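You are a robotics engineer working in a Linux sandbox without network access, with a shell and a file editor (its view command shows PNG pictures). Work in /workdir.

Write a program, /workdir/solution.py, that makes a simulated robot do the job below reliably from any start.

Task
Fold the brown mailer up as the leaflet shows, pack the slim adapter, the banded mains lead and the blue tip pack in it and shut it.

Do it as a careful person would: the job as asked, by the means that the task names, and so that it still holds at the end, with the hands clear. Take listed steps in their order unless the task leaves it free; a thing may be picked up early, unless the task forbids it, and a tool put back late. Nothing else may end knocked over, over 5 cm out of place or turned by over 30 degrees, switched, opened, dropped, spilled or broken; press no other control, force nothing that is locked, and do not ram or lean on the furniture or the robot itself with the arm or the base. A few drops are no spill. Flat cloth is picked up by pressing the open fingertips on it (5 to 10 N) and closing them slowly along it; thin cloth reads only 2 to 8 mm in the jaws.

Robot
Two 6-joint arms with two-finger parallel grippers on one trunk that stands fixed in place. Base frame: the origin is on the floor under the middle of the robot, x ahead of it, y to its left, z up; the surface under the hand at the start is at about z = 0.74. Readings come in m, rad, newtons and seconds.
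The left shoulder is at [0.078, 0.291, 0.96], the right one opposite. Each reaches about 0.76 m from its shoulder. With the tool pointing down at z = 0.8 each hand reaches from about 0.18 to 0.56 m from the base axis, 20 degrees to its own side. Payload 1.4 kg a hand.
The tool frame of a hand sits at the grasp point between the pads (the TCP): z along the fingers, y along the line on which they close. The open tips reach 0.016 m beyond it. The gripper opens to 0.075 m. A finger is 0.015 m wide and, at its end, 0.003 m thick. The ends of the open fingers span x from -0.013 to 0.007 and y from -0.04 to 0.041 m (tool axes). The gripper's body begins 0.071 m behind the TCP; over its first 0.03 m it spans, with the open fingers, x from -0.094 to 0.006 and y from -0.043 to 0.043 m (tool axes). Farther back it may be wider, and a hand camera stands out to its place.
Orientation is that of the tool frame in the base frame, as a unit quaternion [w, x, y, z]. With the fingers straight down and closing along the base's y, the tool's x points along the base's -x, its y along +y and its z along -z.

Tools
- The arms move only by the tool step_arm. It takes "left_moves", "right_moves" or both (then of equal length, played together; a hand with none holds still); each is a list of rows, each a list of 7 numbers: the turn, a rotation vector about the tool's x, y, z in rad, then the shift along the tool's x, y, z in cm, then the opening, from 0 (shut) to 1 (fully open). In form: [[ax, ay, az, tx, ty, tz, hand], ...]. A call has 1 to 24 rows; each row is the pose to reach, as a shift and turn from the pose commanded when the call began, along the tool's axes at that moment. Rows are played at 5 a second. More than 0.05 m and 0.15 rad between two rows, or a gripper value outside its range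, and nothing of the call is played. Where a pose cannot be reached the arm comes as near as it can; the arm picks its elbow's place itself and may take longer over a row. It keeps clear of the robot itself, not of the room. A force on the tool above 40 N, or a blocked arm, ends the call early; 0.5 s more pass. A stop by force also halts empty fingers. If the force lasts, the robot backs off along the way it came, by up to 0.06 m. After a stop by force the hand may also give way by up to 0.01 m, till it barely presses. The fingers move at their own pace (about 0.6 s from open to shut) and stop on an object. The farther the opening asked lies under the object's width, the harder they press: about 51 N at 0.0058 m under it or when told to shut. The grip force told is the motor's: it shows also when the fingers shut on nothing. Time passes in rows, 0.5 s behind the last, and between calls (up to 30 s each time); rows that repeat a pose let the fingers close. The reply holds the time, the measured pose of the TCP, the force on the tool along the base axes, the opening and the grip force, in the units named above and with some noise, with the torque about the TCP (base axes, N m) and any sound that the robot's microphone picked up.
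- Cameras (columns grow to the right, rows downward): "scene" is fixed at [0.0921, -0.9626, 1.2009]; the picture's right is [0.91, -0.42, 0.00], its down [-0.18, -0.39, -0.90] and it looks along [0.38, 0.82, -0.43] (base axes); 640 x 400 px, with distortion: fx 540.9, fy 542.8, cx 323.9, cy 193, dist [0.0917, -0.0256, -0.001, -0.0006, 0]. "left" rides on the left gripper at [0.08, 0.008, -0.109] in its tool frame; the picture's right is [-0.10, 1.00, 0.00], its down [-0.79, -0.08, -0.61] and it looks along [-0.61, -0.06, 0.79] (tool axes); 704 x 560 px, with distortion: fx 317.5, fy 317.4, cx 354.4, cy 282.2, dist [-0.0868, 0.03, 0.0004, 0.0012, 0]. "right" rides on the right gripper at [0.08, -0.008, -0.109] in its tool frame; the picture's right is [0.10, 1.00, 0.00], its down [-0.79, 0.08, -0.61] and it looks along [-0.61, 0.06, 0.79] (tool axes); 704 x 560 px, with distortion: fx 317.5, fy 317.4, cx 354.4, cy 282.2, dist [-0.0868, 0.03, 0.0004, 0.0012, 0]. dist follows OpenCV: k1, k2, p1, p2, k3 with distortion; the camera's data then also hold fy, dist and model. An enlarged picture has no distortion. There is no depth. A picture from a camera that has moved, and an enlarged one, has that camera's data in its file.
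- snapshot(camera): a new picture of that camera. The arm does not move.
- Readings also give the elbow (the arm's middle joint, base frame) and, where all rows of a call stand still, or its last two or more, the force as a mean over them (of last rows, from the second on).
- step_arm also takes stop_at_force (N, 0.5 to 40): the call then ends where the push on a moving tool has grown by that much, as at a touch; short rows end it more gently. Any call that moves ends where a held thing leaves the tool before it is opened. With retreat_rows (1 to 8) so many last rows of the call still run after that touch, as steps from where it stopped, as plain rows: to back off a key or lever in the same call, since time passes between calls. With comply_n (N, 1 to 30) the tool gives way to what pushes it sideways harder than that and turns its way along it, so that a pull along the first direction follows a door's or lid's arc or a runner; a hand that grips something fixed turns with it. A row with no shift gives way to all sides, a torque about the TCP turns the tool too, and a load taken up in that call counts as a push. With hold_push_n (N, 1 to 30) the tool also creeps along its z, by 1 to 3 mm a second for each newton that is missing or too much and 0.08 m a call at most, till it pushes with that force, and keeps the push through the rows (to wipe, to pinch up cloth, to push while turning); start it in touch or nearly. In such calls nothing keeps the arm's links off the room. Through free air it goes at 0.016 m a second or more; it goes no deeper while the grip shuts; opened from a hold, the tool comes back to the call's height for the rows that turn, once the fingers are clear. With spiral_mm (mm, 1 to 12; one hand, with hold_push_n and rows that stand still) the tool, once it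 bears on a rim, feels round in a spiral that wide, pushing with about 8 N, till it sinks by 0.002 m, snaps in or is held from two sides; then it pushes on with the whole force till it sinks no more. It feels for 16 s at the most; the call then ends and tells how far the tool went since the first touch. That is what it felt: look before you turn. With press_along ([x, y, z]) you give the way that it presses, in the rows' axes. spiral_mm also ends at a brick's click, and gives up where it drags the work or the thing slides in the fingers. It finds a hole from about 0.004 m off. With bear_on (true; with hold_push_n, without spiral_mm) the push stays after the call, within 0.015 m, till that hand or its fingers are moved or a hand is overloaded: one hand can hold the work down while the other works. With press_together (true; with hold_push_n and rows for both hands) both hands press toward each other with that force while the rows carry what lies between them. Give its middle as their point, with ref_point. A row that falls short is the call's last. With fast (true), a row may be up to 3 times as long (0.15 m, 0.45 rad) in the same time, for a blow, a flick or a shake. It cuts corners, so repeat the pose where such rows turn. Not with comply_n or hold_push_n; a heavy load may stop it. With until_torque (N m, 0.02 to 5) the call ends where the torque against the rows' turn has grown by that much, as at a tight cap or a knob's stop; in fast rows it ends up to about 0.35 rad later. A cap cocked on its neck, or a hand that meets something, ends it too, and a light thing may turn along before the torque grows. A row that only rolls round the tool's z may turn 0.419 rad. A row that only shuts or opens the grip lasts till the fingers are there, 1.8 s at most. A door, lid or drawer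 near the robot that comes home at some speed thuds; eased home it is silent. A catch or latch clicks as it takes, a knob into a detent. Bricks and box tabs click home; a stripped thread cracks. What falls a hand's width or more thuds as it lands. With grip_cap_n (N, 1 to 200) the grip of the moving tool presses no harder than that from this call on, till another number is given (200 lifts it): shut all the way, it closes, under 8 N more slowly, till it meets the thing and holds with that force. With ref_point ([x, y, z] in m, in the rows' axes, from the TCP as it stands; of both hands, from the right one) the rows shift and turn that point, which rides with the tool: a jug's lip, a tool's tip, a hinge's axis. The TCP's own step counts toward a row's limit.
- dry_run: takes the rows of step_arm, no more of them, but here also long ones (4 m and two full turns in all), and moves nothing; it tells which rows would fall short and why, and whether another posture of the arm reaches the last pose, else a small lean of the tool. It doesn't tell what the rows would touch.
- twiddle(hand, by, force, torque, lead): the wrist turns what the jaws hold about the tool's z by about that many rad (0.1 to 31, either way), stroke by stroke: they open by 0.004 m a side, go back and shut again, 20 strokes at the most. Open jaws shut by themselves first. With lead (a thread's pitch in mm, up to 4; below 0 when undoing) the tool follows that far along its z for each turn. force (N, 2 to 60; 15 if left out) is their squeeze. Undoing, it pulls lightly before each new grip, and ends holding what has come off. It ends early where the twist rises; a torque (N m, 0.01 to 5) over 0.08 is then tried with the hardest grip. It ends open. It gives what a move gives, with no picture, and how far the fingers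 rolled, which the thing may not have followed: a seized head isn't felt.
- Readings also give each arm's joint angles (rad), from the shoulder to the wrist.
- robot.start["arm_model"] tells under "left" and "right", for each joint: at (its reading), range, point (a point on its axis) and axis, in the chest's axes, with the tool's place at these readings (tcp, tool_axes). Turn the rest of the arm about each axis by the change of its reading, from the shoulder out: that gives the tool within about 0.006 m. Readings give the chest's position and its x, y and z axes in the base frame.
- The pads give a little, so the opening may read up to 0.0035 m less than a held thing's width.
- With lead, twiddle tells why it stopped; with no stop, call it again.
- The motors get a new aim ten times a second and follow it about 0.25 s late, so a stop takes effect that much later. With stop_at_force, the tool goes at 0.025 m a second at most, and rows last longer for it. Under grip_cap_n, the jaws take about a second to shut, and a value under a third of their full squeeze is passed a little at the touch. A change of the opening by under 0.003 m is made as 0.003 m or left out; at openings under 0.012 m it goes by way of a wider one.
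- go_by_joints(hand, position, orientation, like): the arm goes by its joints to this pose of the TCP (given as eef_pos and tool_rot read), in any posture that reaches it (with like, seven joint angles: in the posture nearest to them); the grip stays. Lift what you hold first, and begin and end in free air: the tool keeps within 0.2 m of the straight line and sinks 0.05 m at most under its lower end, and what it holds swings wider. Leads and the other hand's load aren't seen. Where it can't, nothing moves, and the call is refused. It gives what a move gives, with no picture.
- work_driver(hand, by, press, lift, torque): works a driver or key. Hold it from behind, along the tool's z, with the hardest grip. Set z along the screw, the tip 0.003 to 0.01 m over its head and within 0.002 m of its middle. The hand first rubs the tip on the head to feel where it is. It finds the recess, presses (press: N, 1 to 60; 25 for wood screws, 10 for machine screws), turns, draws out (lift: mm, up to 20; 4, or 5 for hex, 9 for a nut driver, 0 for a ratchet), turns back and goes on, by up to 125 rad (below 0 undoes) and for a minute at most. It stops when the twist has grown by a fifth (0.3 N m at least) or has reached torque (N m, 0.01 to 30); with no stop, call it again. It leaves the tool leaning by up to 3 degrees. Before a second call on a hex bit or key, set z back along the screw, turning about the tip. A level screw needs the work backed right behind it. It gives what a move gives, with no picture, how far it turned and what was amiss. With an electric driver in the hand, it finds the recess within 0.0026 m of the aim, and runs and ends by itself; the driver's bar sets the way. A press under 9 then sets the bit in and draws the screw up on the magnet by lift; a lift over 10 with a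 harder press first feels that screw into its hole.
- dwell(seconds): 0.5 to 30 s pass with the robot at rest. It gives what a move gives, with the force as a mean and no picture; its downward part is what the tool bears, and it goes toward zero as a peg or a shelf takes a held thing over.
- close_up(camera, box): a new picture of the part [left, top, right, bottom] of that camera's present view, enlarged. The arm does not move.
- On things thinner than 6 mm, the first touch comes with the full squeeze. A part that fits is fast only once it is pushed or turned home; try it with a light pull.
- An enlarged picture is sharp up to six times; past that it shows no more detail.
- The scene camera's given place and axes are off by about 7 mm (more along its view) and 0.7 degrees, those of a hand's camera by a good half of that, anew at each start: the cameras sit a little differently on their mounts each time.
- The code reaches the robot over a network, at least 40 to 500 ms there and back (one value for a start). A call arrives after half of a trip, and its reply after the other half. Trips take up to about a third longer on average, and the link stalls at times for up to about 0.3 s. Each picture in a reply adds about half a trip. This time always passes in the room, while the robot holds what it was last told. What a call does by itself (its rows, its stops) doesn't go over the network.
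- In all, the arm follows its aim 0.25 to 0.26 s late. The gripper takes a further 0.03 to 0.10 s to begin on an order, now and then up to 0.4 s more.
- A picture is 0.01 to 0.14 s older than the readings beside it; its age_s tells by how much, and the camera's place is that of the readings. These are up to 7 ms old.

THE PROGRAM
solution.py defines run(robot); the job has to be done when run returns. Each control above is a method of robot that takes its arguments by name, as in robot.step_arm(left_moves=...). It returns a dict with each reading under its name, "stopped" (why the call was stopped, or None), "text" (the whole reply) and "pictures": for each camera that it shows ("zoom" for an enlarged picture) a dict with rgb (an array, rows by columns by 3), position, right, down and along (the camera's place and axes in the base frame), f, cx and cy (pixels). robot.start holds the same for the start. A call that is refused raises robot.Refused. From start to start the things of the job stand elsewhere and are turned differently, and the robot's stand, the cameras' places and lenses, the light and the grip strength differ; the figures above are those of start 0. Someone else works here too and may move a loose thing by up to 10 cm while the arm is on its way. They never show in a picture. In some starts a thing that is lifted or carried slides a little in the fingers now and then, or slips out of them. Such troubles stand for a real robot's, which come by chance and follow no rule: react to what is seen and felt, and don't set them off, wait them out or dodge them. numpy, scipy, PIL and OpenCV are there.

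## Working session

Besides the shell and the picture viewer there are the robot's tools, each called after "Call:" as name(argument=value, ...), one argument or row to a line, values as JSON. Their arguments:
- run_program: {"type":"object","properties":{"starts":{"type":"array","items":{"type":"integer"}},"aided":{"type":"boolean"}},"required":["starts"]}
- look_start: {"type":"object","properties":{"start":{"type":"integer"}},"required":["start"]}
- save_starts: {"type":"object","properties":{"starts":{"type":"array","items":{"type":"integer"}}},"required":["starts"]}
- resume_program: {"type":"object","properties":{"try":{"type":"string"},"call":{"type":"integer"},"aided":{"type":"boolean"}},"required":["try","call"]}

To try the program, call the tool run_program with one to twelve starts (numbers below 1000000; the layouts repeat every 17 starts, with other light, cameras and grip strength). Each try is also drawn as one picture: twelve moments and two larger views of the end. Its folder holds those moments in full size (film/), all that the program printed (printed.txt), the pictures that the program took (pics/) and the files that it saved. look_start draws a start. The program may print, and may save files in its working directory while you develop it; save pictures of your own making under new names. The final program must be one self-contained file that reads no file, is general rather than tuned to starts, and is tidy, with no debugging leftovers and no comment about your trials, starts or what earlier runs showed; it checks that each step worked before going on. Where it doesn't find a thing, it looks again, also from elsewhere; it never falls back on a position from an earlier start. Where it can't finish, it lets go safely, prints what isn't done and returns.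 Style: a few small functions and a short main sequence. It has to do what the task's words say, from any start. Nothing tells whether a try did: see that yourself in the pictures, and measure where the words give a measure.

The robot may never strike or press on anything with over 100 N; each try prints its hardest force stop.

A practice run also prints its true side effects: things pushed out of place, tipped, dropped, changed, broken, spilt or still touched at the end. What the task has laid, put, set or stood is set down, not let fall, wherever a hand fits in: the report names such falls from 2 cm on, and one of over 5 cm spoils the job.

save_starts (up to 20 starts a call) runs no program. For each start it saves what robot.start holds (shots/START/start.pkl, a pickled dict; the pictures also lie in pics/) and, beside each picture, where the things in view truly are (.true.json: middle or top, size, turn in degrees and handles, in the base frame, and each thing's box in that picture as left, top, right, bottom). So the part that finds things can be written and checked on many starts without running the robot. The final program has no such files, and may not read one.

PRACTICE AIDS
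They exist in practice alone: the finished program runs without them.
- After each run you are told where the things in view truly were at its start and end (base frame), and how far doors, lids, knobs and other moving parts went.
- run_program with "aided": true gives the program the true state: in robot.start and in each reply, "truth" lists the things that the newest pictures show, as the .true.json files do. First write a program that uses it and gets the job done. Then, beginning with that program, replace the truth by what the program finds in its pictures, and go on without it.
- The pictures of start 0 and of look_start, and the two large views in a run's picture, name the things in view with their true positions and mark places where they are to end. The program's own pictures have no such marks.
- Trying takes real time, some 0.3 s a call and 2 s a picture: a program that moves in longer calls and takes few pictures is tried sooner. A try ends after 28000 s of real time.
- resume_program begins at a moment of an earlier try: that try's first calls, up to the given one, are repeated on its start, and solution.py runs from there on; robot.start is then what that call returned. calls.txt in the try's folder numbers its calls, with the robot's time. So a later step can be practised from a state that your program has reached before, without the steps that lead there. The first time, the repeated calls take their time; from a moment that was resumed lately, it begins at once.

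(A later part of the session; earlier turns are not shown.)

```bash
cd /workdir; cat dev/exp.py; cat dev/mk.sh; cat dev/cal_0.py
```

```text
B=pose([.366,-.027,.740],Rz(-78))
def ori(az,lean=0,toward=0):
    """camera side at azimuth az; tool points `lean` degrees from straight down toward azimuth `toward`"""
    return Rz(toward)@Ry(-lean)@Rz(az-toward)@np.diag([1.,-1,-1])
def tip(x,y,z,R,off=(0,0,.014)):
    return B@pose(np.array([x,y,z])/1000-R@off,R)
SH={'brown mailer ':'','right ':'R','left ':'L','front ':'F','back ':'B','outer wall':'out','inner wall':'in','wall top':'top','lid wing':'wing',' wall':'','wall':'',' ':''}
def fB(*f): return B[:3,:3]@f
LAST={}
def state(A,r=None,full=False):
    r=r or A.r; out=[]
    for t in r.get('truth',[]):
        n=t['name']
        if n=='brown mailer':
            c=inv(B)@[*t['centre'],1]; out.insert(0,f"box {c[0]*1000:.0f},{c[1]*1000:.0f},{c[2]*1000:.0f} y{t['yaw']:.0f} t{t['tilt']}")
        elif 'now' in t and abs(t['now']-(0 if full else LAST.get(n,0)))>1.2:
            LAST[n]=t['now']
            for a,b in SH.items(): n=n.replace(a,b)
            out.append(f"{n} {t['now']:.0f}")
    return ' | '.join(out)
def tippos(A,h,off=(0,0,.014)): return (1000*(inv(B)@A.true(h)@[*off,1])[:3]).round(1)
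def rep(A,tag,*hs): print(A.n,tag,*[f"{h[0]}({','.join('%.1f'%v for v in tippos(A,h))}) P({','.join('%.1f'%v for v in B[:3,:3].T@A.push(h))})" for h in hs],'::',state(A))
def look(A,name,w=110,at=(0,0,30)):
    p=A.robot.start['pictures']['scene'] if 'scene' in A.robot.start.get('pictures',{}) else SCENE
    d=(B@[*np.array(at)/1000,1])[:3]-p['position']; u=p['cx']+p['f']*(d@p['right'])/(d@p['along']); v=p['cy']+p['f']*(d@p['down'])/(d@p['along'])
    r=A.zoom([max(0,int(u-w)),max(0,int(v-w/1.6)),int(u+w),int(v+w/1.6)],f'z{A.n:03d}_{name}'); print('   look',name,state(A,r))
SCENE={'position':np.array([0.0921,-0.9626,1.2009]),'right':np.array([0.9055,-0.4243,0.]),'down':np.array([-0.1833,-0.3911,-0.9019]),'along':np.array([0.3827,0.8167,-0.4319]),'f':540.9,'cx':323.9,'cy':193.0}
def sync(A):
    """blank frame from the truth"""
    global B
    T={t['name']:t for t in A.r['truth']}; m=T['brown mailer']; yaw=np.radians(m['yaw'])
    for a,b in [('left outer wall','right outer wall')]:
        a,b='brown mailer '+a,'brown mailer '+b
        if a in T and b in T:
            d=np.array(T[b]['pivot'])-T[a]['pivot']; yaw=np.arctan2(d[1],d[0])
    B=pose([*m['centre'][:2],.740],rv([0,0,yaw])); print('   B',m['centre'],np.degrees(yaw).round(1))
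def run(robot):
    A=Arms(robot,CAL,STATE)
    try:
        sync(A); main(A)
    finally: A.save()
L_,R_='left','right'
def aim(az,inward=0,back=0): return rv(np.radians([back,inward,0]))@Rz(az)@np.diag([1.,-1,-1])
def at(h,x,y,z,R,fy=0,F=None):
    s=-SIDE[h]; M=np.diag([s,1,1]); N=np.diag([1,s,1])
    p=np.array([x,y,z])/1000-R@[0,fy/1000,.014]
    return (B if F is None else F)@pose(M@p,M@R@N)
def fH(h,x,y,z): return B[:3,:3]@[-SIDE[h]*x,y,z]
def where(A,h,fy=0):
    s=-SIDE[h]; return (1000*(inv(B)@A.true(h)@[0,s*fy/1000,.014,1])[:3]*[s,1,1]).round(1)
QUIET=[0]
def rp(A,tag,*hs):
    if QUIET[0] and tag not in('off','let','hold','pinch'): return
    o=[]
    for h in hs:
        h,fy=(h,0) if isinstance(h,str) else h
        o.append(f"{h[0]}({','.join('%.1f'%v for v in where(A,h,fy))}) P({','.join('%.0f'%v for v in B[:3,:3].T@A.push(h)*[-SIDE[h],1,1])})")
    print(A.n,f"{A.r['t']:.0f}s",tag,*o,'::',state(A))
Z3=np.zeros(3)
FAST=dict(step=.035,turn=.14)
def press(A,h,x,y,R,n,fy=0,z=3):
    A.move({h:at(h,x,y,z+14,R,fy)},hold=0,**FAST)
    A.move({h:at(h,x,y,z-2,R,fy)},step=.006,hold=0)
    A.move({},force={h:[0,0,-n]},least=3,hold=0)
def unpress(A,h,up=40):
    A.move({},force={h:Z3},relax=[h],hold=0,least=2)
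    A.move({h:pose([0,0,up/1000])@A.goal[h]},hold=0)
def trick(A,h,x,y,d,R,fy,L,top,holder=None,N=11,D=7,tries=3,skew=0,name='front wall',step=.006):
    """edge point x,y; d inward unit; L lever; top = angle"""
    d=np.array(d,float); e=d+skew*np.array([-d[1],d[0]]); P=lambda s,z:at(h,x+s*d[0],y+s*d[1],z,R,fy); F=lambda n,z:fH(h,n*e[0],n*e[1],z)
    hold=A.force[holder][:3].copy(); S=lambda:((where(A,h,fy)[:2]-[x,y])@d).round(1); Z=lambda:where(A,h,fy)[2]
    for k in range(tries):
        A.move({h:P(-5,12)},grip={h:1},hold=0,**FAST); A.move({h:P(-5,-3)},step=.006); o=['land',S(),Z()]
        A.move({h:P(0,-3)},force={h:F(N,-D),holder:hold-F(N*.3,0)},relax=[h],least=4); o+=['seat',S(),Z()]
        A.move({},force={h:F(6,0)},least=2,hold=0); o+=['unl',S(),Z()]
        s0,z0=S(),Z(); t=np.radians(top)*np.array([.25,.6,1])
        A.move({h:[P(L*(1-np.cos(a)),z0+L*np.sin(a)) for a in t]},step=step); o+=['lift',S(),Z(),'ang',ang(A,name)]
        rad=np.hypot(L-S()+s0,Z()-z0); print(A.n,name,*o,'dr',(rad-L).round(1),state(A).split('|')[0])
        A.move({h:P(-10,z0+L*np.sin(t[-1]))},force={h:Z3,holder:hold},least=3,hold=0)
        if rad>L-8: return True
def arcB(th,r,x=72,off=6):
    t=np.radians(th); return x,64+r*np.cos(t)+off*np.sin(t),1.5+r*np.sin(t)-off*np.cos(t)
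def mount(h):
    s=SIDE[h]; R=np.array([[-.0975*s,.9952,0],[-.787,-.077*s,-.612],[-.609,-.0597*s,.791]]).T; u,_,vt=np.linalg.svd(R); return pose([.08,.008*s,-.109],u@vt)
def tipzoom(A,h,fy,name,w=50,x=.003):
    Y=(inv(mount(h))@[x,-SIDE[h]*fy/1000,.014,1])[:3]; u=354+317*Y[0]/Y[2]; v=282+317*Y[1]/Y[2]
    A.zoom([int(u-w),int(v-w*.8),int(u+w),int(v+w*.8)],f'z{A.n:03d}_{name}',h)
def ang(A,n='front wall'):
    for t in A.r['truth']:
        if t['name']=='brown mailer '+n: return t['now']
def slow(A,h,x,y,d,o,fy,L,g,name,zs,n1=6,skew=0,step=.003):
    d=np.array(d,float); e=d+skew*np.array([-d[1],d[0]]); P=lambda s,z:at(h,x+s*d[0],y+s*d[1],z,o,fy); F=lambda n,z:fH(h,n*e[0],n*e[1],z); hold=A.force[g][:3].copy()
    A.move({h:P(-5,12)},grip={h:1},hold=0,**FAST); A.move({h:P(-5,-3)},step=.006)
    A.move({h:P(0,-3)},force={h:F(11,-7),g:hold-F(3,0)},relax=[h],least=4)
    A.move({},force={h:F(n1,0)},least=2); rp(A,'unl',(h,fy))
    for z in zs:
        A.move({h:P(L-np.sqrt(L*L-z*z),z)},step=step); rp(A,f'z{z}',(h,fy)); print('      F',A.r[h+'_contact_force'])
        if ang(A,name)<1 and z>4: break
    A.move({h:P(-10,z)},force={h:Z3,g:hold},least=3); rp(A,'free',(h,fy))
def wrench(T,f,fy,h):
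    f=np.array(f,float); return np.r_[f,np.cross(T[:3,1]*-SIDE[h]*fy/1000,f)]
def pinch(A,h,x,y,d,R0,top,name,W=16,N=5.5,gap=3,lean=3,fwd=0):
    d=np.array([*d,0.]); fy=37.5*np.sign(R0[:,1]@d); x,y=[x,y]+(75-gap)*d[:2]
    P=lambda z,a:at(h,x,y,z,rv(np.radians(a)*np.cross([0,0,1],d))@R0,fy)
    def say(t): print('  ',A.n,name,t,where(A,h,fy),where(A,h,-fy),'w',A.r[h+'_gripper_width'],A.r[h+'_gripper_force'],ang(A,name))
    A.move({h:[P(40,-lean),P(14,-lean)]},grip={h:1},hold=0,**FAST); A.move({h:P(0,-lean)},step=.006,hold=1); say('touch')
    A.move({},force={h:wrench(P(1,-lean),fH(h,*(fwd*d-[0,0,W])),fy,h)},least=3,hold=0); say('land')
    A.move({h:P(0,-2)},grip={h:0},grip_cap_n=N,least=4,hold=2); say('grip')
    fy*=A.r[h+'_gripper_width']/.075
    A.move({h:P(0,top)},turn=.06); say('up')
    A.move({},grip={h:1},force={h:Z3},least=2,hold=0)
    A.move({h:[P(25,top),P(70,0)]},hold=0,**FAST); rp(A,'off',(h,fy))

def edge(th,L,s,lam):
    """(distance outward from the hinge, height) of a fingertip that overlaps the panel's free edge by s"""
    t=np.radians(th); l=np.radians(min(lam,90-th))
    return L*np.cos(t)+1.5*np.sin(t)-s*np.sin(l),1.5+L*np.sin(t)-1.5*np.cos(t)-s*np.cos(l)
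def sweep(A,h,hinge,d,R,fy,upto,ft,g=None,rend=50,name=None,dth=15,fr0=2.5,slide=45):
    """hinge point (x,y), d = unit direction in which the flat panel points"""
    d=np.array(d,float); hold=A.force[g][:3].copy() if g else None
    for k in range(20):
        w=where(A,h,fy); u,z=(w[:2]-hinge)@d,w[2]-1.5; a0=np.degrees(np.arctan2(z,u)); r=np.hypot(u,z)
        if k:
            if not QUIET[0]: print('   ',A.n,name,f'ft{ft} a{a0:.0f} r{r:.0f}',(B[:3,:3].T@A.push(h)).round(0),state(A))
            if a0<last+.6*dth: ft+=1
        if a0>upto-4: break
        last=a0; a=np.radians(min(a0+dth,upto)); fr=fr0 if a0<slide else 0
        if a0>=slide: r=max(rend,r-4)
        f=fH(h,*(-d*(ft*np.sin(a)+fr*np.cos(a))),ft*np.cos(a)-fr*np.sin(a)); F={h:f}
        if g: F[g]=hold-.7*f*[1,1,0]
        A.move({h:at(h,*(hinge+d*r*np.cos(a)),1.5+r*np.sin(a),R,fy)},force=F,step=.012,hold=1)
    return hold
def fear(A,h,g):
    o=aim(0,28,10); P=lambda x,y,z,gg:at(h,x,y,z,o,-37.5*gg)
    A.move({h:P(140,-112,95,0),g:at(g,40,-45,100,aim(-90,12,3))},grip={h:0,g:0},hold=0,**FAST)
    A.move({h:P(140,-112,24,0),g:at(g,40,-50,20,aim(-90,12,3))},hold=0,**FAST); press(A,g,40,-55.5,aim(-90,12,3),18); rp(A,'ear',h,g)
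    for x,y,gg in [(140,-85,0),(142,-62,.4),(132,-38,.8),(106,-24,1),(85,-26,1),(68,-36,1)]:
        A.move({h:P(x,y,24,gg)},grip={h:gg},step=.012); rp(A,f'ear{x,y}',(h,-37.5*gg))
        if where(A,h,-37.5*gg)[0]>x+25: look(A,'jam'); raise RuntimeError('jam')
    look(A,'ear')
    o=aim(0,28,0)
    A.move({h:P(62,-48,26,.5)},grip={h:.5},hold=2); rp(A,'ear',h)
    A.move({h:P(62,-63,26,0)},grip={h:0},grip_cap_n=15,hold=3); rp(A,'pinch',h); print(A.r[h+'_gripper_width'])
    A.move({},grip={h:.6},hold=2); o=aim(0,28,10); A.move({h:[P(72,-34,24,1),P(88,-26,24,1),P(118,-26,24,1)]},grip={h:1},hold=0); rp(A,'let',h); A.move({h:P(135,-26,100,1)},hold=0,**FAST); unpress(A,g,100); rp(A,'off',h); look(A,'ear')

def bear(A,h,g):
    o=aim(-90,40,15); P=lambda x,z:at(h,x,92,z,o)
    A.move({h:P(168,60),g:at(g,30,98,60,aim(-90,20,10))},grip={h:0,g:0},grip_cap_n=200,hold=0,**FAST)
    press(A,g,30,98,aim(-90,20,10),16)
    A.move({h:P(172,15)},hold=0); A.move({h:P(170,-6)},step=.007); rp(A,'down',h,g); z=where(A,h)[2]+2.5
    A.move({h:[P(170,z),P(165,z),P(152,z)]},force={h:fH(h,-1,0,0)},step=.008); rp(A,'in',h)
    hold=sweep(A,h,(100,92),(1,0),o,0,150,2,g,rend=42,name='ear',dth=22,fr0=1,slide=30)
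    A.move({h:P(58,13)},force={h:[0,0,-3],g:hold},step=.01); rp(A,'over',h)
    A.move({h:[P(70,35),P(100,45),P(115,45),P(125,85)]},force={h:Z3}); unpress(A,g,60); rp(A,'off',h)

def earpt(th,y=106,z=46):
    t=np.radians(th); return 64+(y-64)*np.cos(t)-z*np.sin(t),1.5+(y-64)*np.sin(t)+z*np.cos(t)


def raiseB(A,h,g):
    P=lambda h,th,b,y=102,z=38:at(h,99,*earpt(th,y,z),aim(-90,0,b))
    W=lambda n:np.r_[0,0,-n,fB(.28,0,0)]
    A.move({g:P(g,0,14,102,85),h:at(h,120,10,110,aim(-90,10,5))},grip={h:.55,g:.55},hold=0,**FAST)
    A.move({g:P(g,0,8)},step=.012); rp(A,'ear',g)
    A.move({},grip={g:0},grip_cap_n=200,hold=4); print(A.r[g+'_gripper_width'],A.r[g+'_gripper_force'])
    A.move({},force={g:[0,0,-5]},hold=0,least=2)
    A.move({g:[P(g,th,th+8) for th in (15,30,45)]},force={g:W(6)},turn=.07); rp(A,f'B45',g)
    A.move({h:P(h,45,0,110,78)},hold=0,**FAST); A.move({h:P(h,45,-1)},step=.012); rp(A,'ear',h)
    A.move({},grip={h:0},hold=4); print(A.r[h+'_gripper_width'],A.r[h+'_gripper_force'])
    A.move({},force={g:Z3,h:W(6)},least=2,hold=0); A.move({},grip={g:.5},hold=2); rp(A,'over',h,g)
    A.move({g:[P(g,45,50,102,80),at(g,150,-10,120,aim(-90,20,25))]},hold=0,**FAST); rp(A,'free',h)
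    for ths in ((60,75),(90,)):
        A.move({h:[P(h,th,th-46) for th in ths]},force={h:W(8)},turn=.07); rp(A,f'B{ths}',h)
    A.move({},force={h:np.r_[0,0,-14,fB(.1,0,0)]},least=3); rp(A,'hold',h); look(A,'B')

def roll(A,h,g,y=-12,b=24,W=20):
    P=lambda x,z,lam,fy=0,b=b:at(h,x,y,z,aim(-90,lam,b),fy)
    def say(t): rp(A,t,h); print('  ',A.r[h+'_gripper_width'],A.r[h+'_gripper_force'],[ang(A,h+' '+n) for n in('outer wall','wall top','inner wall')])
    A.move({h:[P(200,110,30),P(258,50,55,b=10)]},grip={h:0},force={g:np.r_[0,0,-W,A.force[g][3:]]},hold=0,**FAST); hold=A.force[g].copy()
    F=lambda x,z:{h:fH(h,x,0,z),g:hold-six(fH(h,1.1*x,0,0))}
    A.move({h:[P(256,15,55,b=10),P(250,7,55,b=10)]},step=.012); rp(A,'down',h,g)
    A.move({h:P(228,8,55,b=10)},force=F(-.5,.7),step=.008); rp(A,'in',h)
    for a,r,bb in ((20,122,12),(42,116,16),(62,112,20),(78,112,24)):
        a=np.radians(a); A.move({h:P(103+r*np.cos(a),r*np.sin(a),55,b=bb)},force=F(-1.6*np.sin(a),1.6*np.cos(a)),step=.012); rp(A,'flap',h)
    A.move({h:P(122,114,60,37.5)},grip={h:1},ramp=True,step=.008); rp(A,'open',(h,37.5))
    for x,f in ((140,-2),(122,-3),(107,-3.5)):
        A.move({h:P(x,50,60,-37.5)},force=F(f,0),step=.012); rp(A,f'fork{x}',(h,-37.5),(h,37.5))
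    for lam,w,z,f in ((55,50,56,(-3,-2)),(48,30,60,(-3,-5)),(38,19,61,(-3,-8)),(22,17,55,(-2,-10)),(10,17,44,(-1,-10)),(2,19,26,(-1,-6))):
        A.move({h:P(105,z,lam,-w/2)},grip={h:w/75},ramp=True,force=F(*f),turn=.08,least=3,step=.008,grip_cap_n=200); say(f'lam{lam}')
    A.move({h:P(100,20,0)},grip={h:0},least=2,force=F(0,-3),grip_cap_n=200,hold=4); say('shut')
    A.move({},force={h:[0,0,-8]},grip={h:0},grip_cap_n=20,least=2,hold=0)
    for lam in (-8,-15):
        A.move({h:P(100+25*np.sin(np.radians(-lam)),19,lam)},hold=2); say(f'lam{lam}')
    A.move({h:P(100,22,0)},force={h:Z3},least=2,hold=0); A.move({},grip={h:.5},hold=2); say('open'); look(A,'rolled')

ITEMS={'slim adapter':(104,48,26),'banded mains lead':(100,32,18),'blue tip pack':(55,40,18)}
def itempose(A,n,fallback=None):
    for t in A.r['truth']:
        if t['name']==n: return t['centre'],t['yaw'],t.get('tilt')
    return fallback
def pack(A,h,n,c,yaw,x,y,off,b=15,z=9):
    L,W,H=ITEMS[n]; G=lambda F,up:F@pose([0,-off/1000,(z+up)/1000],aim(-90,0,b))@pose([0,0,-.014])
    Fs=[pose([*c[:2],.74],Rz(yaw+a)) for a in(90,-90)]; F=max(Fs,key=lambda F:min(margin(h,G(F,0)),margin(h,G(F,110))))
    print(n,[margin(h,G(F,0)) for F in Fs],margin(h,G(F,110)))
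    A.move({h:G(F,110)},grip={h:1},hold=0,**FAST); A.move({h:G(F,0)},step=.015); A.move({},grip={h:0},grip_cap_n=25,hold=6); print(A.r[h+'_gripper_width'],A.r[h+'_gripper_force'])
    P=B@pose([x/1000,y/1000,.003])
    A.move({h:[G(F,110),G(P@pose([0,-.01,0]),105),G(P,70)]},**FAST); print(itempose(A,n)); A.move({h:G(P,0)},step=.012); rp(A,'down',h)
    A.move({},grip={h:(W+7)/75},hold=3); A.move({h:[G(P,25),G(P@pose([0,-.01,0]),100)]}); t=itempose(A,n)
    if t: print((inv(B)@[*t[0],1])[:3]*1000,t[1:]); rp(A,'off',h)

def hinge(p,axis,deg): o=pose(np.array([*p,1.5])/1000); return o@pose(R=rv(np.radians(deg)*np.array([*axis,0.])))@inv(o)
def lidT(lid,Bw=90): return hinge((0,64),(1,0),Bw)@hinge((0,132),(1,0),lid)
def tuckT(lid,t): return lidT(lid)@hinge((0,256),(1,0),t)
def wingT(lid,w): return lidT(lid)@hinge((91.9,0),(0,-1),w)
def pt(T,x,y,z=1.5): return 1000*(T@[x/1000,y/1000,z/1000,1])[:3]
def on(h,T,x,y,lam):
    l=np.radians(lam); d=np.array([-np.sin(l),-np.cos(l),0]); R=np.stack([np.cross([0,0,1],d),[0,0,1],d],1)
    return at(h,*pt(T,x,y),T[:3,:3]@R)
def tuckfold(A,h):
    G=lambda t,y=288:on(h,tuckT(0,t),30,y,28)
    A.move({h:[at(h,170,-40,220,aim(-45,15,22)),at(h,70,10,290,aim(0,25,20)),G(10,330)]},grip={h:1},hold=0,**FAST); A.move({h:G(10)},step=.012); rp(A,'tuck',h)
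    A.move({},grip={h:0},grip_cap_n=200,hold=3); rp(A,'grip',h)
    A.move({h:[G(30),G(50),G(74)]},force={h:np.r_[0,0,-4,fB(.12,0,0)]},turn=.08); rp(A,'t72',h)
    A.move({h:G(38)},force={h:Z3},hold=0); A.move({},grip={h:.5},hold=2)
    A.move({h:[G(38,335),at(h,190,-20,230,aim(-10,30,30))]},hold=0,**FAST); rp(A,'off',h)
def wings(A,lam=60,top=112):
    G=lambda h,w,x=125:on(h,wingT(0,w),x,200+(x-125)*.55,lam); HH=lambda f:{h:f(h) for h in SIDE}
    A.move(HH(lambda h:[at(h,210,0,185,aim(0,50,10)),G(h,5,185)]),grip=HH(lambda h:.7),hold=0,**FAST); A.move(HH(lambda h:G(h,5)),step=.012); rp(A,'wing',L_,R_)
    A.move({},grip=HH(lambda h:0),grip_cap_n=200,hold=3); rp(A,'grip',L_,R_); print([A.r[h+'_gripper_width'] for h in SIDE])
    M=lambda h,m:np.r_[0,0,-2,0,0,m*SIDE[h]]
    A.move(HH(lambda h:[G(h,w) for w in(20,35,50,65)]),force=HH(lambda h:M(h,.16)),turn=.1,hold=0); rp(A,'w65',L_,R_)
    for h in SIDE:
        A.move({h:[G(h,w) for w in(80,96,top)]},turn=.1); rp(A,'top',h); A.move({h:[G(h,w) for w in(96,80,62)]},force={h:Z3},turn=.14,hold=0)
    A.move({},grip=HH(lambda h:.4),hold=2)
    A.move(HH(lambda h:[G(h,62,175),at(h,165,15,170,aim(-45,55,20))]),hold=0,**FAST); rp(A,'off',L_,R_)
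def die(A,u=205):
    HH=lambda f:{h:f(h) for h in SIDE}; o=aim(0,55,0)
    def D(x,v,gap,**k):
        A.move(HH(lambda h:at(h,x,62.5-v,u-62.5,o,gap/2)),grip=HH(lambda h:gap/75),ramp=True,**k); rp(A,f'x{x}v{v}',(L_,gap/2),(R_,gap/2))
    F=lambda x:dict(force=HH(lambda h:fH(h,x,0,0)),step=.008)
    D(160,33,60,hold=0,**FAST); D(122,33,55,step=.012); D(100,37,52,**F(-2)); D(85,36,44,**F(-3.5)); D(66,30,35,**F(-3)); D(64,12,16,**F(-1),least=3)
    A.move(HH(lambda h:at(h,64,61,u-62.5,o)),grip=HH(lambda h:0),force=HH(lambda h:Z3),grip_cap_n=25,hold=4); rp(A,'pinch',L_,R_); print([A.r[h+'_gripper_width'] for h in SIDE])
    look(A,'die',at=(0,0,100),w=150)
    D(66,36,44,grip_cap_n=200,least=3,hold=0); D(125,40,55,step=.015,hold=0); A.move(HH(lambda h:at(h,190,0,170,aim(-30,40,15))),hold=0,**FAST); rp(A,'off',L_,R_); look(A,'die',at=(0,0,100),w=150)
def shut(A,h,g,x=15,s=42):
    o=aim(-75,52,-12)
    Q=lambda l,t,b,w,z=0:at(h,*pt(tuckT(l,t),x,256+s,z),aim(0,20,b),37.5*w)
    A.move({h:[at(h,130,0,265,aim(0,25,18)),Q(0,35,16,0,-22)]},grip={h:0,g:0},hold=0,**FAST); A.move({h:Q(0,35,16,0,-5)},step=.01); rp(A,'near',h,g)
    for l,t,b,w,f in((8,46,12,0,(-1,-1.5)),(25,48,10,0,(-.5,-2)),(45,52,10,1,(0,-2)),(50,70,10,1,(3,-3)),(52,90,15,1,(4,-3)),(54,106,15,1,(4,-3))):
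        if l==50: A.move({g:[at(g,160,55,125,aim(-60,45,5)),at(g,100,84,85,aim(-75,52,-5)),at(g,-5,84,35,o)]},hold=0,**FAST); A.move({g:at(g,-5,69,25,o)},step=.01); rp(A,'stop',g)
        A.move({h:Q(l,t,b,w)},grip={h:w},ramp=True,force={h:fH(h,0,*f),g:fH(g,0,-max(0,f[0]-2),0)},step=.008); rp(A,f'l{l}t{t}',(h,37.5*w),g)
    home(A,h,g,x)
def home(A,h,g,x=15):
    for y,z,b,f in((-53,92,6,(3,-3)),(-54,88,0,(1,-6)),(-62,84,0,(0,-7)),(-80,80,0,(-1,-7)),(-105,76,0,(-1,-7)),(-115,70,0,(0,-10))):
        A.move({h:at(h,x,y,z,aim(0,20,b),37.5)},force={h:fH(h,0,*f),g:Z3},step=.008); rp(A,f'y{y}z{z}',(h,37.5),(h,-37.5))
    A.move({h:at(h,x,-115,110,aim(0,20,0),37.5)},force={h:Z3},step=.01); rp(A,'up',h)
#!/bin/bash
# usage: mk.sh [run call]
cd /workdir
( cat dev/base1.py dev/arm2.py dev/cal_0.py
if [ -n "$1" ]; then python3 -c "
import pickle,glob
st=pickle.load(open(glob.glob('runs/$1*/states.pkl')[0],'rb'))[$2]
print('STATE=pickle.loads(%r)'%pickle.dumps(st))"; else echo STATE=None; fi
cat dev/exp.py - ) > solution.py
CAL={'left': [-0.00448, 0.00049, -0.00152, 0.00469, -0.01305, 0.00044, -0.01107, 0.007, 0.00378, -0.02924, -0.05187, -0.10604, 0.00276, -0.00205, -0.00289, -0.00423, 0.00081, 0.00075], 'right': [0.02109, -0.0068, -0.00582, 0.00425, -0.01785, 0.00027, 0.00663, 0.02163, 0.0017, 0.08874, -0.00409, 0.05954, 0.0012, 0.00137, -0.00134, 0.00372, 0.00176, 0.00168]}
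CAL={h:np.array(x) for h,x in CAL.items()}
```

```bash
cd /workdir; cat dev/cam.py dev/fit0.py dev/cal2.py dev/pnp.py; cat dev/cal1.py; cat dev/fake.py; cat dev/lay.py
```

```text
import numpy as np, cv2, json, pickle
from PIL import Image
def load(path):
    p=json.load(open(path+'.json')); p={k:(np.array(v) if isinstance(v,list) else v) for k,v in p.items()}
    p['rgb']=np.array(Image.open(path+'.png').convert('RGB')); return p
def camRT(p):
    R=np.stack([p['right'],p['down'],p['along']],1); u,s,vt=np.linalg.svd(R); return u@vt,np.array(p['position'],float)
def proj(p,X,R=None,t=None):
    if R is None: R,t=camRT(p)
    Y=(np.asarray(X,float)-t)@R
    x=Y[...,0]/Y[...,2]; y=Y[...,1]/Y[...,2]
    k1,k2,p1,p2,k3=p.get('dist',np.zeros(5))
    r2=x*x+y*y; s=1+r2*(k1+r2*(k2+r2*k3))
    xd=x*s+2*p1*x*y+p2*(r2+2*x*x); yd=y*s+p1*(r2+2*y*y)+2*p2*x*y
    return np.stack([p['f']*xd+p['cx'],p.get('fy',p['f'])*yd+p['cy']],-1)
def truth(s):
    th={}
    for c in ['scene','left','right']:
        for t in json.load(open(f'/workdir/shots/{s}/pics/000_{c}.true.json'))['things']: th[t['name']]=t
    return th
def rect(p,c,yaw,xr=(-.33,.33),yr=(-.2,.4),res=.001,z=.743,R=None,t=None):
    xs=np.arange(xr[0],xr[1],res); ys=np.arange(yr[1],yr[0],-res)
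    X,Y=np.meshgrid(xs,ys); a=np.radians(yaw)
    W=np.stack([c[0]+X*np.cos(a)-Y*np.sin(a),c[1]+X*np.sin(a)+Y*np.cos(a),0*X+z],-1)
    uv=proj(p,W,R,t).astype(np.float32)
    return cv2.remap(p['rgb'],uv[...,0],uv[...,1],cv2.INTER_CUBIC)
from cam import *
from base1 import *
from scipy.optimize import least_squares
from scipy import ndimage as ndi
HALF=[(11,-132),(100,-132),(100,-130),(135,-127.5),(160,-114),(160,-71),(156,-67.5),(101,-67.5),(107,-65.5),(171.5,-65.5),(171.5,-61.5),(244.3,-58.5),(244.3,58.5),(171.5,61.5),(171.5,65.5),(107,65.5),(101,67.5),(156,67.5),(160,71),(160,114),(135,127.5),(100,130),(93,136),(105,138),(117,145),(130,157),(142,173),(151.5,188),(151.5,229),(94,250),(88,256),(88,297),(85,309),(78,316),(67,318.5),(0,318.5)]
def outline(half):
    h=np.array(half,float)/1000; return np.vstack([h,(h*[-1,1])[::-1]])
def samples(poly,step=.006,skip=lambda p:False):
    P=[];N=[]
    for a,b in zip(poly[:-1],poly[1:]):
        L=np.linalg.norm(b-a)
        if L<.008: continue
        n=int(L/step)+1; t=(b-a)/L
        for k in range(n):
            p=a+(b-a)*(k+.5)/n
            if not skip(p): P.append([*p,0]); N.append([t[1],-t[0],0])
    return np.array(P),np.array(N)
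def feat(rgb):
    f=rgb.astype(np.float32); return cv2.GaussianBlur(f[...,0]-f[...,2],(0,0),.8)
def brown(rgb):
    f=cv2.GaussianBlur(rgb,(0,0),1).astype(np.float32); r,g,b=f[...,0],f[...,1],f[...,2]
    return ((r-b)/(r+1)>.24)&((r-g)/(r+1)>.07)&((r-g)/(r+1)<.33)&(r>70)
def pj(p,C,X): return proj(p,X,C[:3,:3],C[:3,3])
def handmask(p):
    g=cv2.GaussianBlur(p['rgb'],(0,0),1.5).astype(float); m=(g.max(2)<95)
    m[:235]=0; m=ndi.binary_opening(m,iterations=3); l,n=ndi.label(m); return ndi.binary_dilation(l==l[545,370],iterations=4)
def delta(x): return pose(x[:3],rv(x[3:]))
def fit(p,C,P,N,ranges=(40,25,15,8,4,3),mask=None):
    F=feat(p['rgb']); br=brown(p['rgb']); H,W=F.shape
    if mask is None: mask=handmask(p)
    for rg in ranges:
        uv=pj(p,C,P); t3=np.cross([0,0,1],N); tt=pj(p,C,P+.001*t3)-uv; nn=np.stack([tt[:,1],-tt[:,0]],1); nn/=np.linalg.norm(nn,axis=1)[:,None]
        nn*=np.sign(((pj(p,C,P+.001*N)-uv)*nn).sum(1))[:,None]
        Y=(P-C[:3,3])@C[:3,:3]
        ok=(Y[:,2]>.03)&(np.hypot(Y[:,0],Y[:,1])<1.6*Y[:,2])&(uv[:,0]>3)&(uv[:,0]<W-4)&(uv[:,1]>3)&(uv[:,1]<H-4)
        ss=np.arange(-rg-1,rg+1.01,.5); S=(uv[:,None]+ss[None,:,None]*nn[:,None]).astype(np.float32)
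        v=cv2.remap(F,S[...,0],S[...,1],cv2.INTER_LINEAR,borderMode=cv2.BORDER_REPLICATE); mm=cv2.remap(mask.astype(np.uint8),S[...,0],S[...,1],cv2.INTER_NEAREST,borderValue=1)
        g=(v[:,:-4]-v[:,4:])*(mm[:,2:-2]==0); k=g.argmax(1); gm=g.max(1); ok&=(gm>12)&(k>0)&(k<g.shape[1]-1)
        i=np.where(ok)[0]; k=k[i]; a,b,c=g[i,k-1],g[i,k],g[i,k+1]; d=ss[2:-2][k]+.25*(a-c)/np.minimum(a-2*b+c,-1e-6)
        tgt=uv[i]+d[:,None]*nn[i]
        res=lambda x:np.r_[((pj(p,C@delta(x),P[i])-tgt)*nn[i]).sum(1),x[:3]*20,x[3:]*5]
        x=least_squares(res,np.zeros(6),loss='cauchy',f_scale=max(.5,rg/6),x_scale=[.01]*3+[.03]*3).x
        r=res(x)[:-6]; C=C@delta(x)
    return C,(np.abs(r)<1.5).sum(),np.median(np.abs(r))
def blank_pose(s):
    th=truth(s); m=th['brown mailer']; 
    a=th.get('brown mailer left inner wall') or th['brown mailer left outer wall']; b=th.get('brown mailer right inner wall') or th['brown mailer right outer wall']
    d=np.array(b['centre'])-a['centre']
    return pose([*m['centre'][:2],.743],rv([0,0,np.arctan2(d[1],d[0])]))
def campose(p): R,t=camRT(p); return pose(t,R)
def rectC(p,C,res=.0005,img=None,xr=(-.26,.26),yr=(-.145,.33)):
    X,Y=np.meshgrid(np.arange(xr[0],xr[1],res),np.arange(yr[1],yr[0],-res)); uv=pj(p,C,np.stack([X,Y,0*X],-1)).astype(np.float32)
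    return cv2.remap(p['rgb'] if img is None else img,uv[...,0],uv[...,1],cv2.INTER_CUBIC if img is None else cv2.INTER_NEAREST)
def allsamples(step=.005):
    P,N=samples(outline(HALF),step,skip=lambda p:abs(p[0])>.24 and .02<abs(p[1])<.048)
    for sx in(1,-1):
        for sy in(1,-1):
            c=np.array([sx*.0969,sy*.0339]); q=c+np.array([(-1,-1),(-1,1),(1,1),(1,-1),(-1,-1)])*[.0024,.0134]
            a,b=samples(q,.003); P=np.vstack([P,a,[[*c+[d,e*.0134],0] for e in(1,-1) for d in(-.001,0,.001)]]); N=np.vstack([N,b,[[0,-e,0] for e in(1,-1) for d in(0,0,0)]])
    return P,N
def mount(h):
    s=SIDE[h]; R=np.array([[-.0975*s,.9952,0],[-.787,-.077*s,-.612],[-.609,-.0597*s,.791]]).T; u,_,vt=np.linalg.svd(R); return pose([.08,.008*s,-.109],u@vt)
if __name__=='__main__':
    P,N=samples(outline(HALF),skip=lambda p:abs(abs(p[1])-.065)<.004 and .1<abs(p[0])<.162)
    S=[]
    for s in range(17):
        B=blank_pose(s)
        for h in SIDE:
            p=load(f'../shots/{s}/pics/000_{h}'); C0=inv(B)@campose(p); C,n,e=fit(p,C0,P,N)
            print(s,h,n,round(e,2),end='; ')
            if n>90 and e<.8:
                im=rectC(p,C).astype(np.float16); m=rectC(p,C,img=(~handmask(p)).astype(np.uint8)); im/=np.median(im[560:760,420:620].reshape(-1,3),0); im[m==0]=np.nan; S+=[im[:,520:],im[:,520:0:-1]]
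    M=np.stack([np.nanmedian(np.array([x[...,c] for x in S],dtype=np.float32),0) for c in range(3)],-1)
    np.save('mean.npy',M)
from fit0 import *
exec(open('arm2.py').read())
out=pickle.load(open('cal0.pkl','rb'))
cal={}
for h in SIDE:
    D=[o for o in out if o[0]==h and o[1]>100]; o=pose([.06,.3*SIDE[h],.96])
    def res(x):
        R=[]
        for _,n,e,T,r in D:
            M=o@delta(x[:6])@inv(o)@fk(h,ik(h,read(r,h))+x[6:12])@mount(h)@delta(x[12:18])@inv(mount(h)); R+=[*(1000*(M-T)[:3,3]),*(np.degrees(logR(M[:3,:3]@T[:3,:3].T))*3)]
        return np.r_[R,x/np.r_[[.02]*3,[.01]*3,[.05]*6,[.003]*3,[.006]*3]]
    x=least_squares(res,np.zeros(18)).x; r=res(x)[:6*len(D)].reshape(-1,6); cal[h]=x
    print(h,r.std(0).round(1),(x[:3]*1000).round(1),np.degrees(x[3:12]).round(1),(x[12:15]*1000).round(1),np.degrees(x[15:]).round(2))
open('cal_0.py','w').write('CAL='+repr({h:np.round(x,5).tolist() for h,x in cal.items()})+'\nCAL={h:np.array(x) for h,x in CAL.items()}\n')
from fit0 import *
import sys
exec(open('arm2.py').read()); exec(open('cal_0.py').read())
log=pickle.load(open(f'../runs/{sys.argv[1]}/log.pkl','rb'))
B=pose([.387,-.002,.743],Rz(-89.4)); P,N=allsamples(.003); k=P[:,1]>-.0665; P,N=P[k],N[k]
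for e in log:
    h=e['cam']; p={k:(np.array(v) if isinstance(v,list) else v) for k,v in e['pic'].items()}
    o=pose([.06,.3*SIDE[h],.96]); T=o@delta(CAL[h][:6])@inv(o)@fk(h,ik(h,read(e['r'],h))+CAL[h][6:12]); M=mount(h)@delta(CAL[h][12:18])
    C,n,er=fit(p,inv(B)@T@M,P,N,ranges=(20,10,5,3,3)); Tt=C@inv(M); tip=[0,.0375,.014,1]
    print(e['tag'],'|',n,round(er,2),'read',(1000*(inv(B)@T@tip)[:3]+[0,0,3]).round(1),'pnp',(1000*(Tt@tip)[:3]+[0,0,3]).round(1),'rot',np.degrees(logR(Tt[:3,:3]@(inv(B)@T)[:3,:3].T)).round(1))
from fit0 import *
out=pickle.load(open('cal0.pkl','rb'))
def fkx(h,q,x):
    s=SIDE[h]; D=lambda i:delta(x[6*i:6*i+6])
    q=q+x[42:48]*q
    T=pose([.06,.3*s,.96])@D(0)@pose([0,0,0],rv([0,0,-s*q[0]]))
    T=T@pose([.02,0,0])@D(1)@pose([0,0,0],rv([0,q[1],0]))
    T=T@pose([0,0,.264])@D(2)@pose([0,0,0],rv([0,q[2]-np.pi/2,0]))
    T=T@pose([.245,0,.06])@D(3)@pose([0,0,0],rv([0,q[3]-np.pi/2,0]))
    T=T@pose([0,0,-.074])@D(4)@pose([0,0,0],rv([s*(q[4]-np.pi/2),0,0]))
    T=T@D(5)@pose([0,0,0],rv([0,0,s*q[5]]))
    return T@pose([-.044,0,-.1663],DOWN)@D(6)
offs=[5,10,16,22,27,35]; tool=list(range(36,42)); base=list(range(6))
for name,idx in [('offs+tool',offs+tool),('base+tool',base+tool),('offs+base+tool',sorted(set(offs+tool+base))),('+len',sorted(set(offs+tool+base+[14,18]))),('+gain',sorted(set(offs+tool+base+list(range(42,48))))),('all',list(range(42)))]:
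  for h in SIDE:
    D=[o for o in out if o[0]==h and o[1]>100]
    def res(y,reg=1):
        x=np.zeros(48); x[idx]=y; R=[]
        for _,n,e,T,r in D:
            M=fkx(h,ik(h,read(r,h)),x); R+=[*(1000*(M-T)[:3,3]),*(np.degrees(logR(M[:3,:3]@T[:3,:3].T))*3)]
        return np.r_[R,y*10*reg]
    y=least_squares(res,np.zeros(len(idx))).x; r=res(y)[:6*len(D)].reshape(-1,6)
    print(name,h,'rms mm',r[:,:3].std(0).round(1),'deg',(r[:,3:].std(0)/3).round(2), [(i,round(float(v*(1000 if i%6<3 and i<42 else 57.3)),1)) for i,v in zip(idx,y)] if name!='all' else '')
"""offline reach check: python3 dev/fake.py RUN CALL"""
import sys,pickle,glob,runpy,io,contextlib,os,numpy as np
sys.path.insert(0,'/workdir/dev')
from base1 import *
tr=pickle.load(open(glob.glob(f'/workdir/runs/{sys.argv[1]}*/trace.pkl')[0],'rb'))
r0=[t for t in tr if t[0]<=int(sys.argv[2])][-1]
class Fake:
    Refused=RuntimeError
    def __init__(s): s.start=dict(r0[2],text='',pictures={}); s.r=dict(s.start); s.cmd=dict(r0[1]); s.n=0
    def step_arm(s,**k):
        for h in SIDE:
            if h+'_moves' in k:
                m=k[h+'_moves'][-1]; s.cmd[h]=s.cmd[h]@pose(np.array(m[3:6])/100,rv(m[:3])); s.n+=len(k[h+'_moves'])
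                s.r=dict(s.r,**{h+'_eef_pos':s.cmd[h][:3,3],h+'_tool_rot':R2q(s.cmd[h][:3,:3])})
        return s.r
    def __getattr__(s,n): return lambda **k:dict(s.r,pictures={c:{'rgb':np.zeros((4,4,3),np.uint8)} for c in('zoom','left','right','scene')})
os.makedirs('/tmp/fk',exist_ok=True); os.chdir('/tmp/fk'); o=io.StringIO()
try:
    with contextlib.redirect_stdout(o): runpy.run_path('/workdir/solution.py')['run'](Fake())
    print('fake ok')
except Exception as e:
    import traceback; print(traceback.format_exc()[-700:]); print(o.getvalue()[-300:])
print([l for l in o.getvalue().split('\n') if 'soft' in l][:8])
from fit0 import *
import geo
ims=[]
for s in range(17):
    im=np.full((330,400,3),235,np.uint8); th=truth(s); B=blank_pose(s)
    w=lambda P:np.round(np.c_[200-np.asarray(P)[:,1]*330,310-np.asarray(P)[:,0]*330]).astype(np.int32)
    o=outline(HALF); O=np.c_[o,0*o[:,0]]
    cv2.fillPoly(im,[w(geo.tf(B,O))],(220,170,110))
    cv2.polylines(im,[w(geo.tf(pose([.385,.02,0],Rz(-90)),O))],True,(0,150,0))
    for n,t in th.items():
        if n.startswith('brown mailer') or 'size' not in t: continue
        a,b=np.array(t['size'][:2])/2; P=geo.tf(pose([*t['centre']],Rz(t.get('yaw',0))),np.array([[a,b,0],[-a,b,0],[-a,-b,0],[a,-b,0]]))
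        cv2.fillPoly(im,[w(P)],(40,80,220) if 'blue' in n else (20,20,20) if n in('slim adapter','banded mains lead') else (200,60,60))
    cv2.putText(im,str(s),(5,20),0,.6,(0,0,0)); cv2.line(im,(0,310-62),(400,310-62),(150,150,150)); im[0]=im[:,0]=0
    ims.append(im)
ims+=[ims[0]*0]*3
Image.fromarray(np.vstack([np.hstack(ims[i:i+4]) for i in range(0,20,4)])).save('../pics/a.png'); print(list(th))
```

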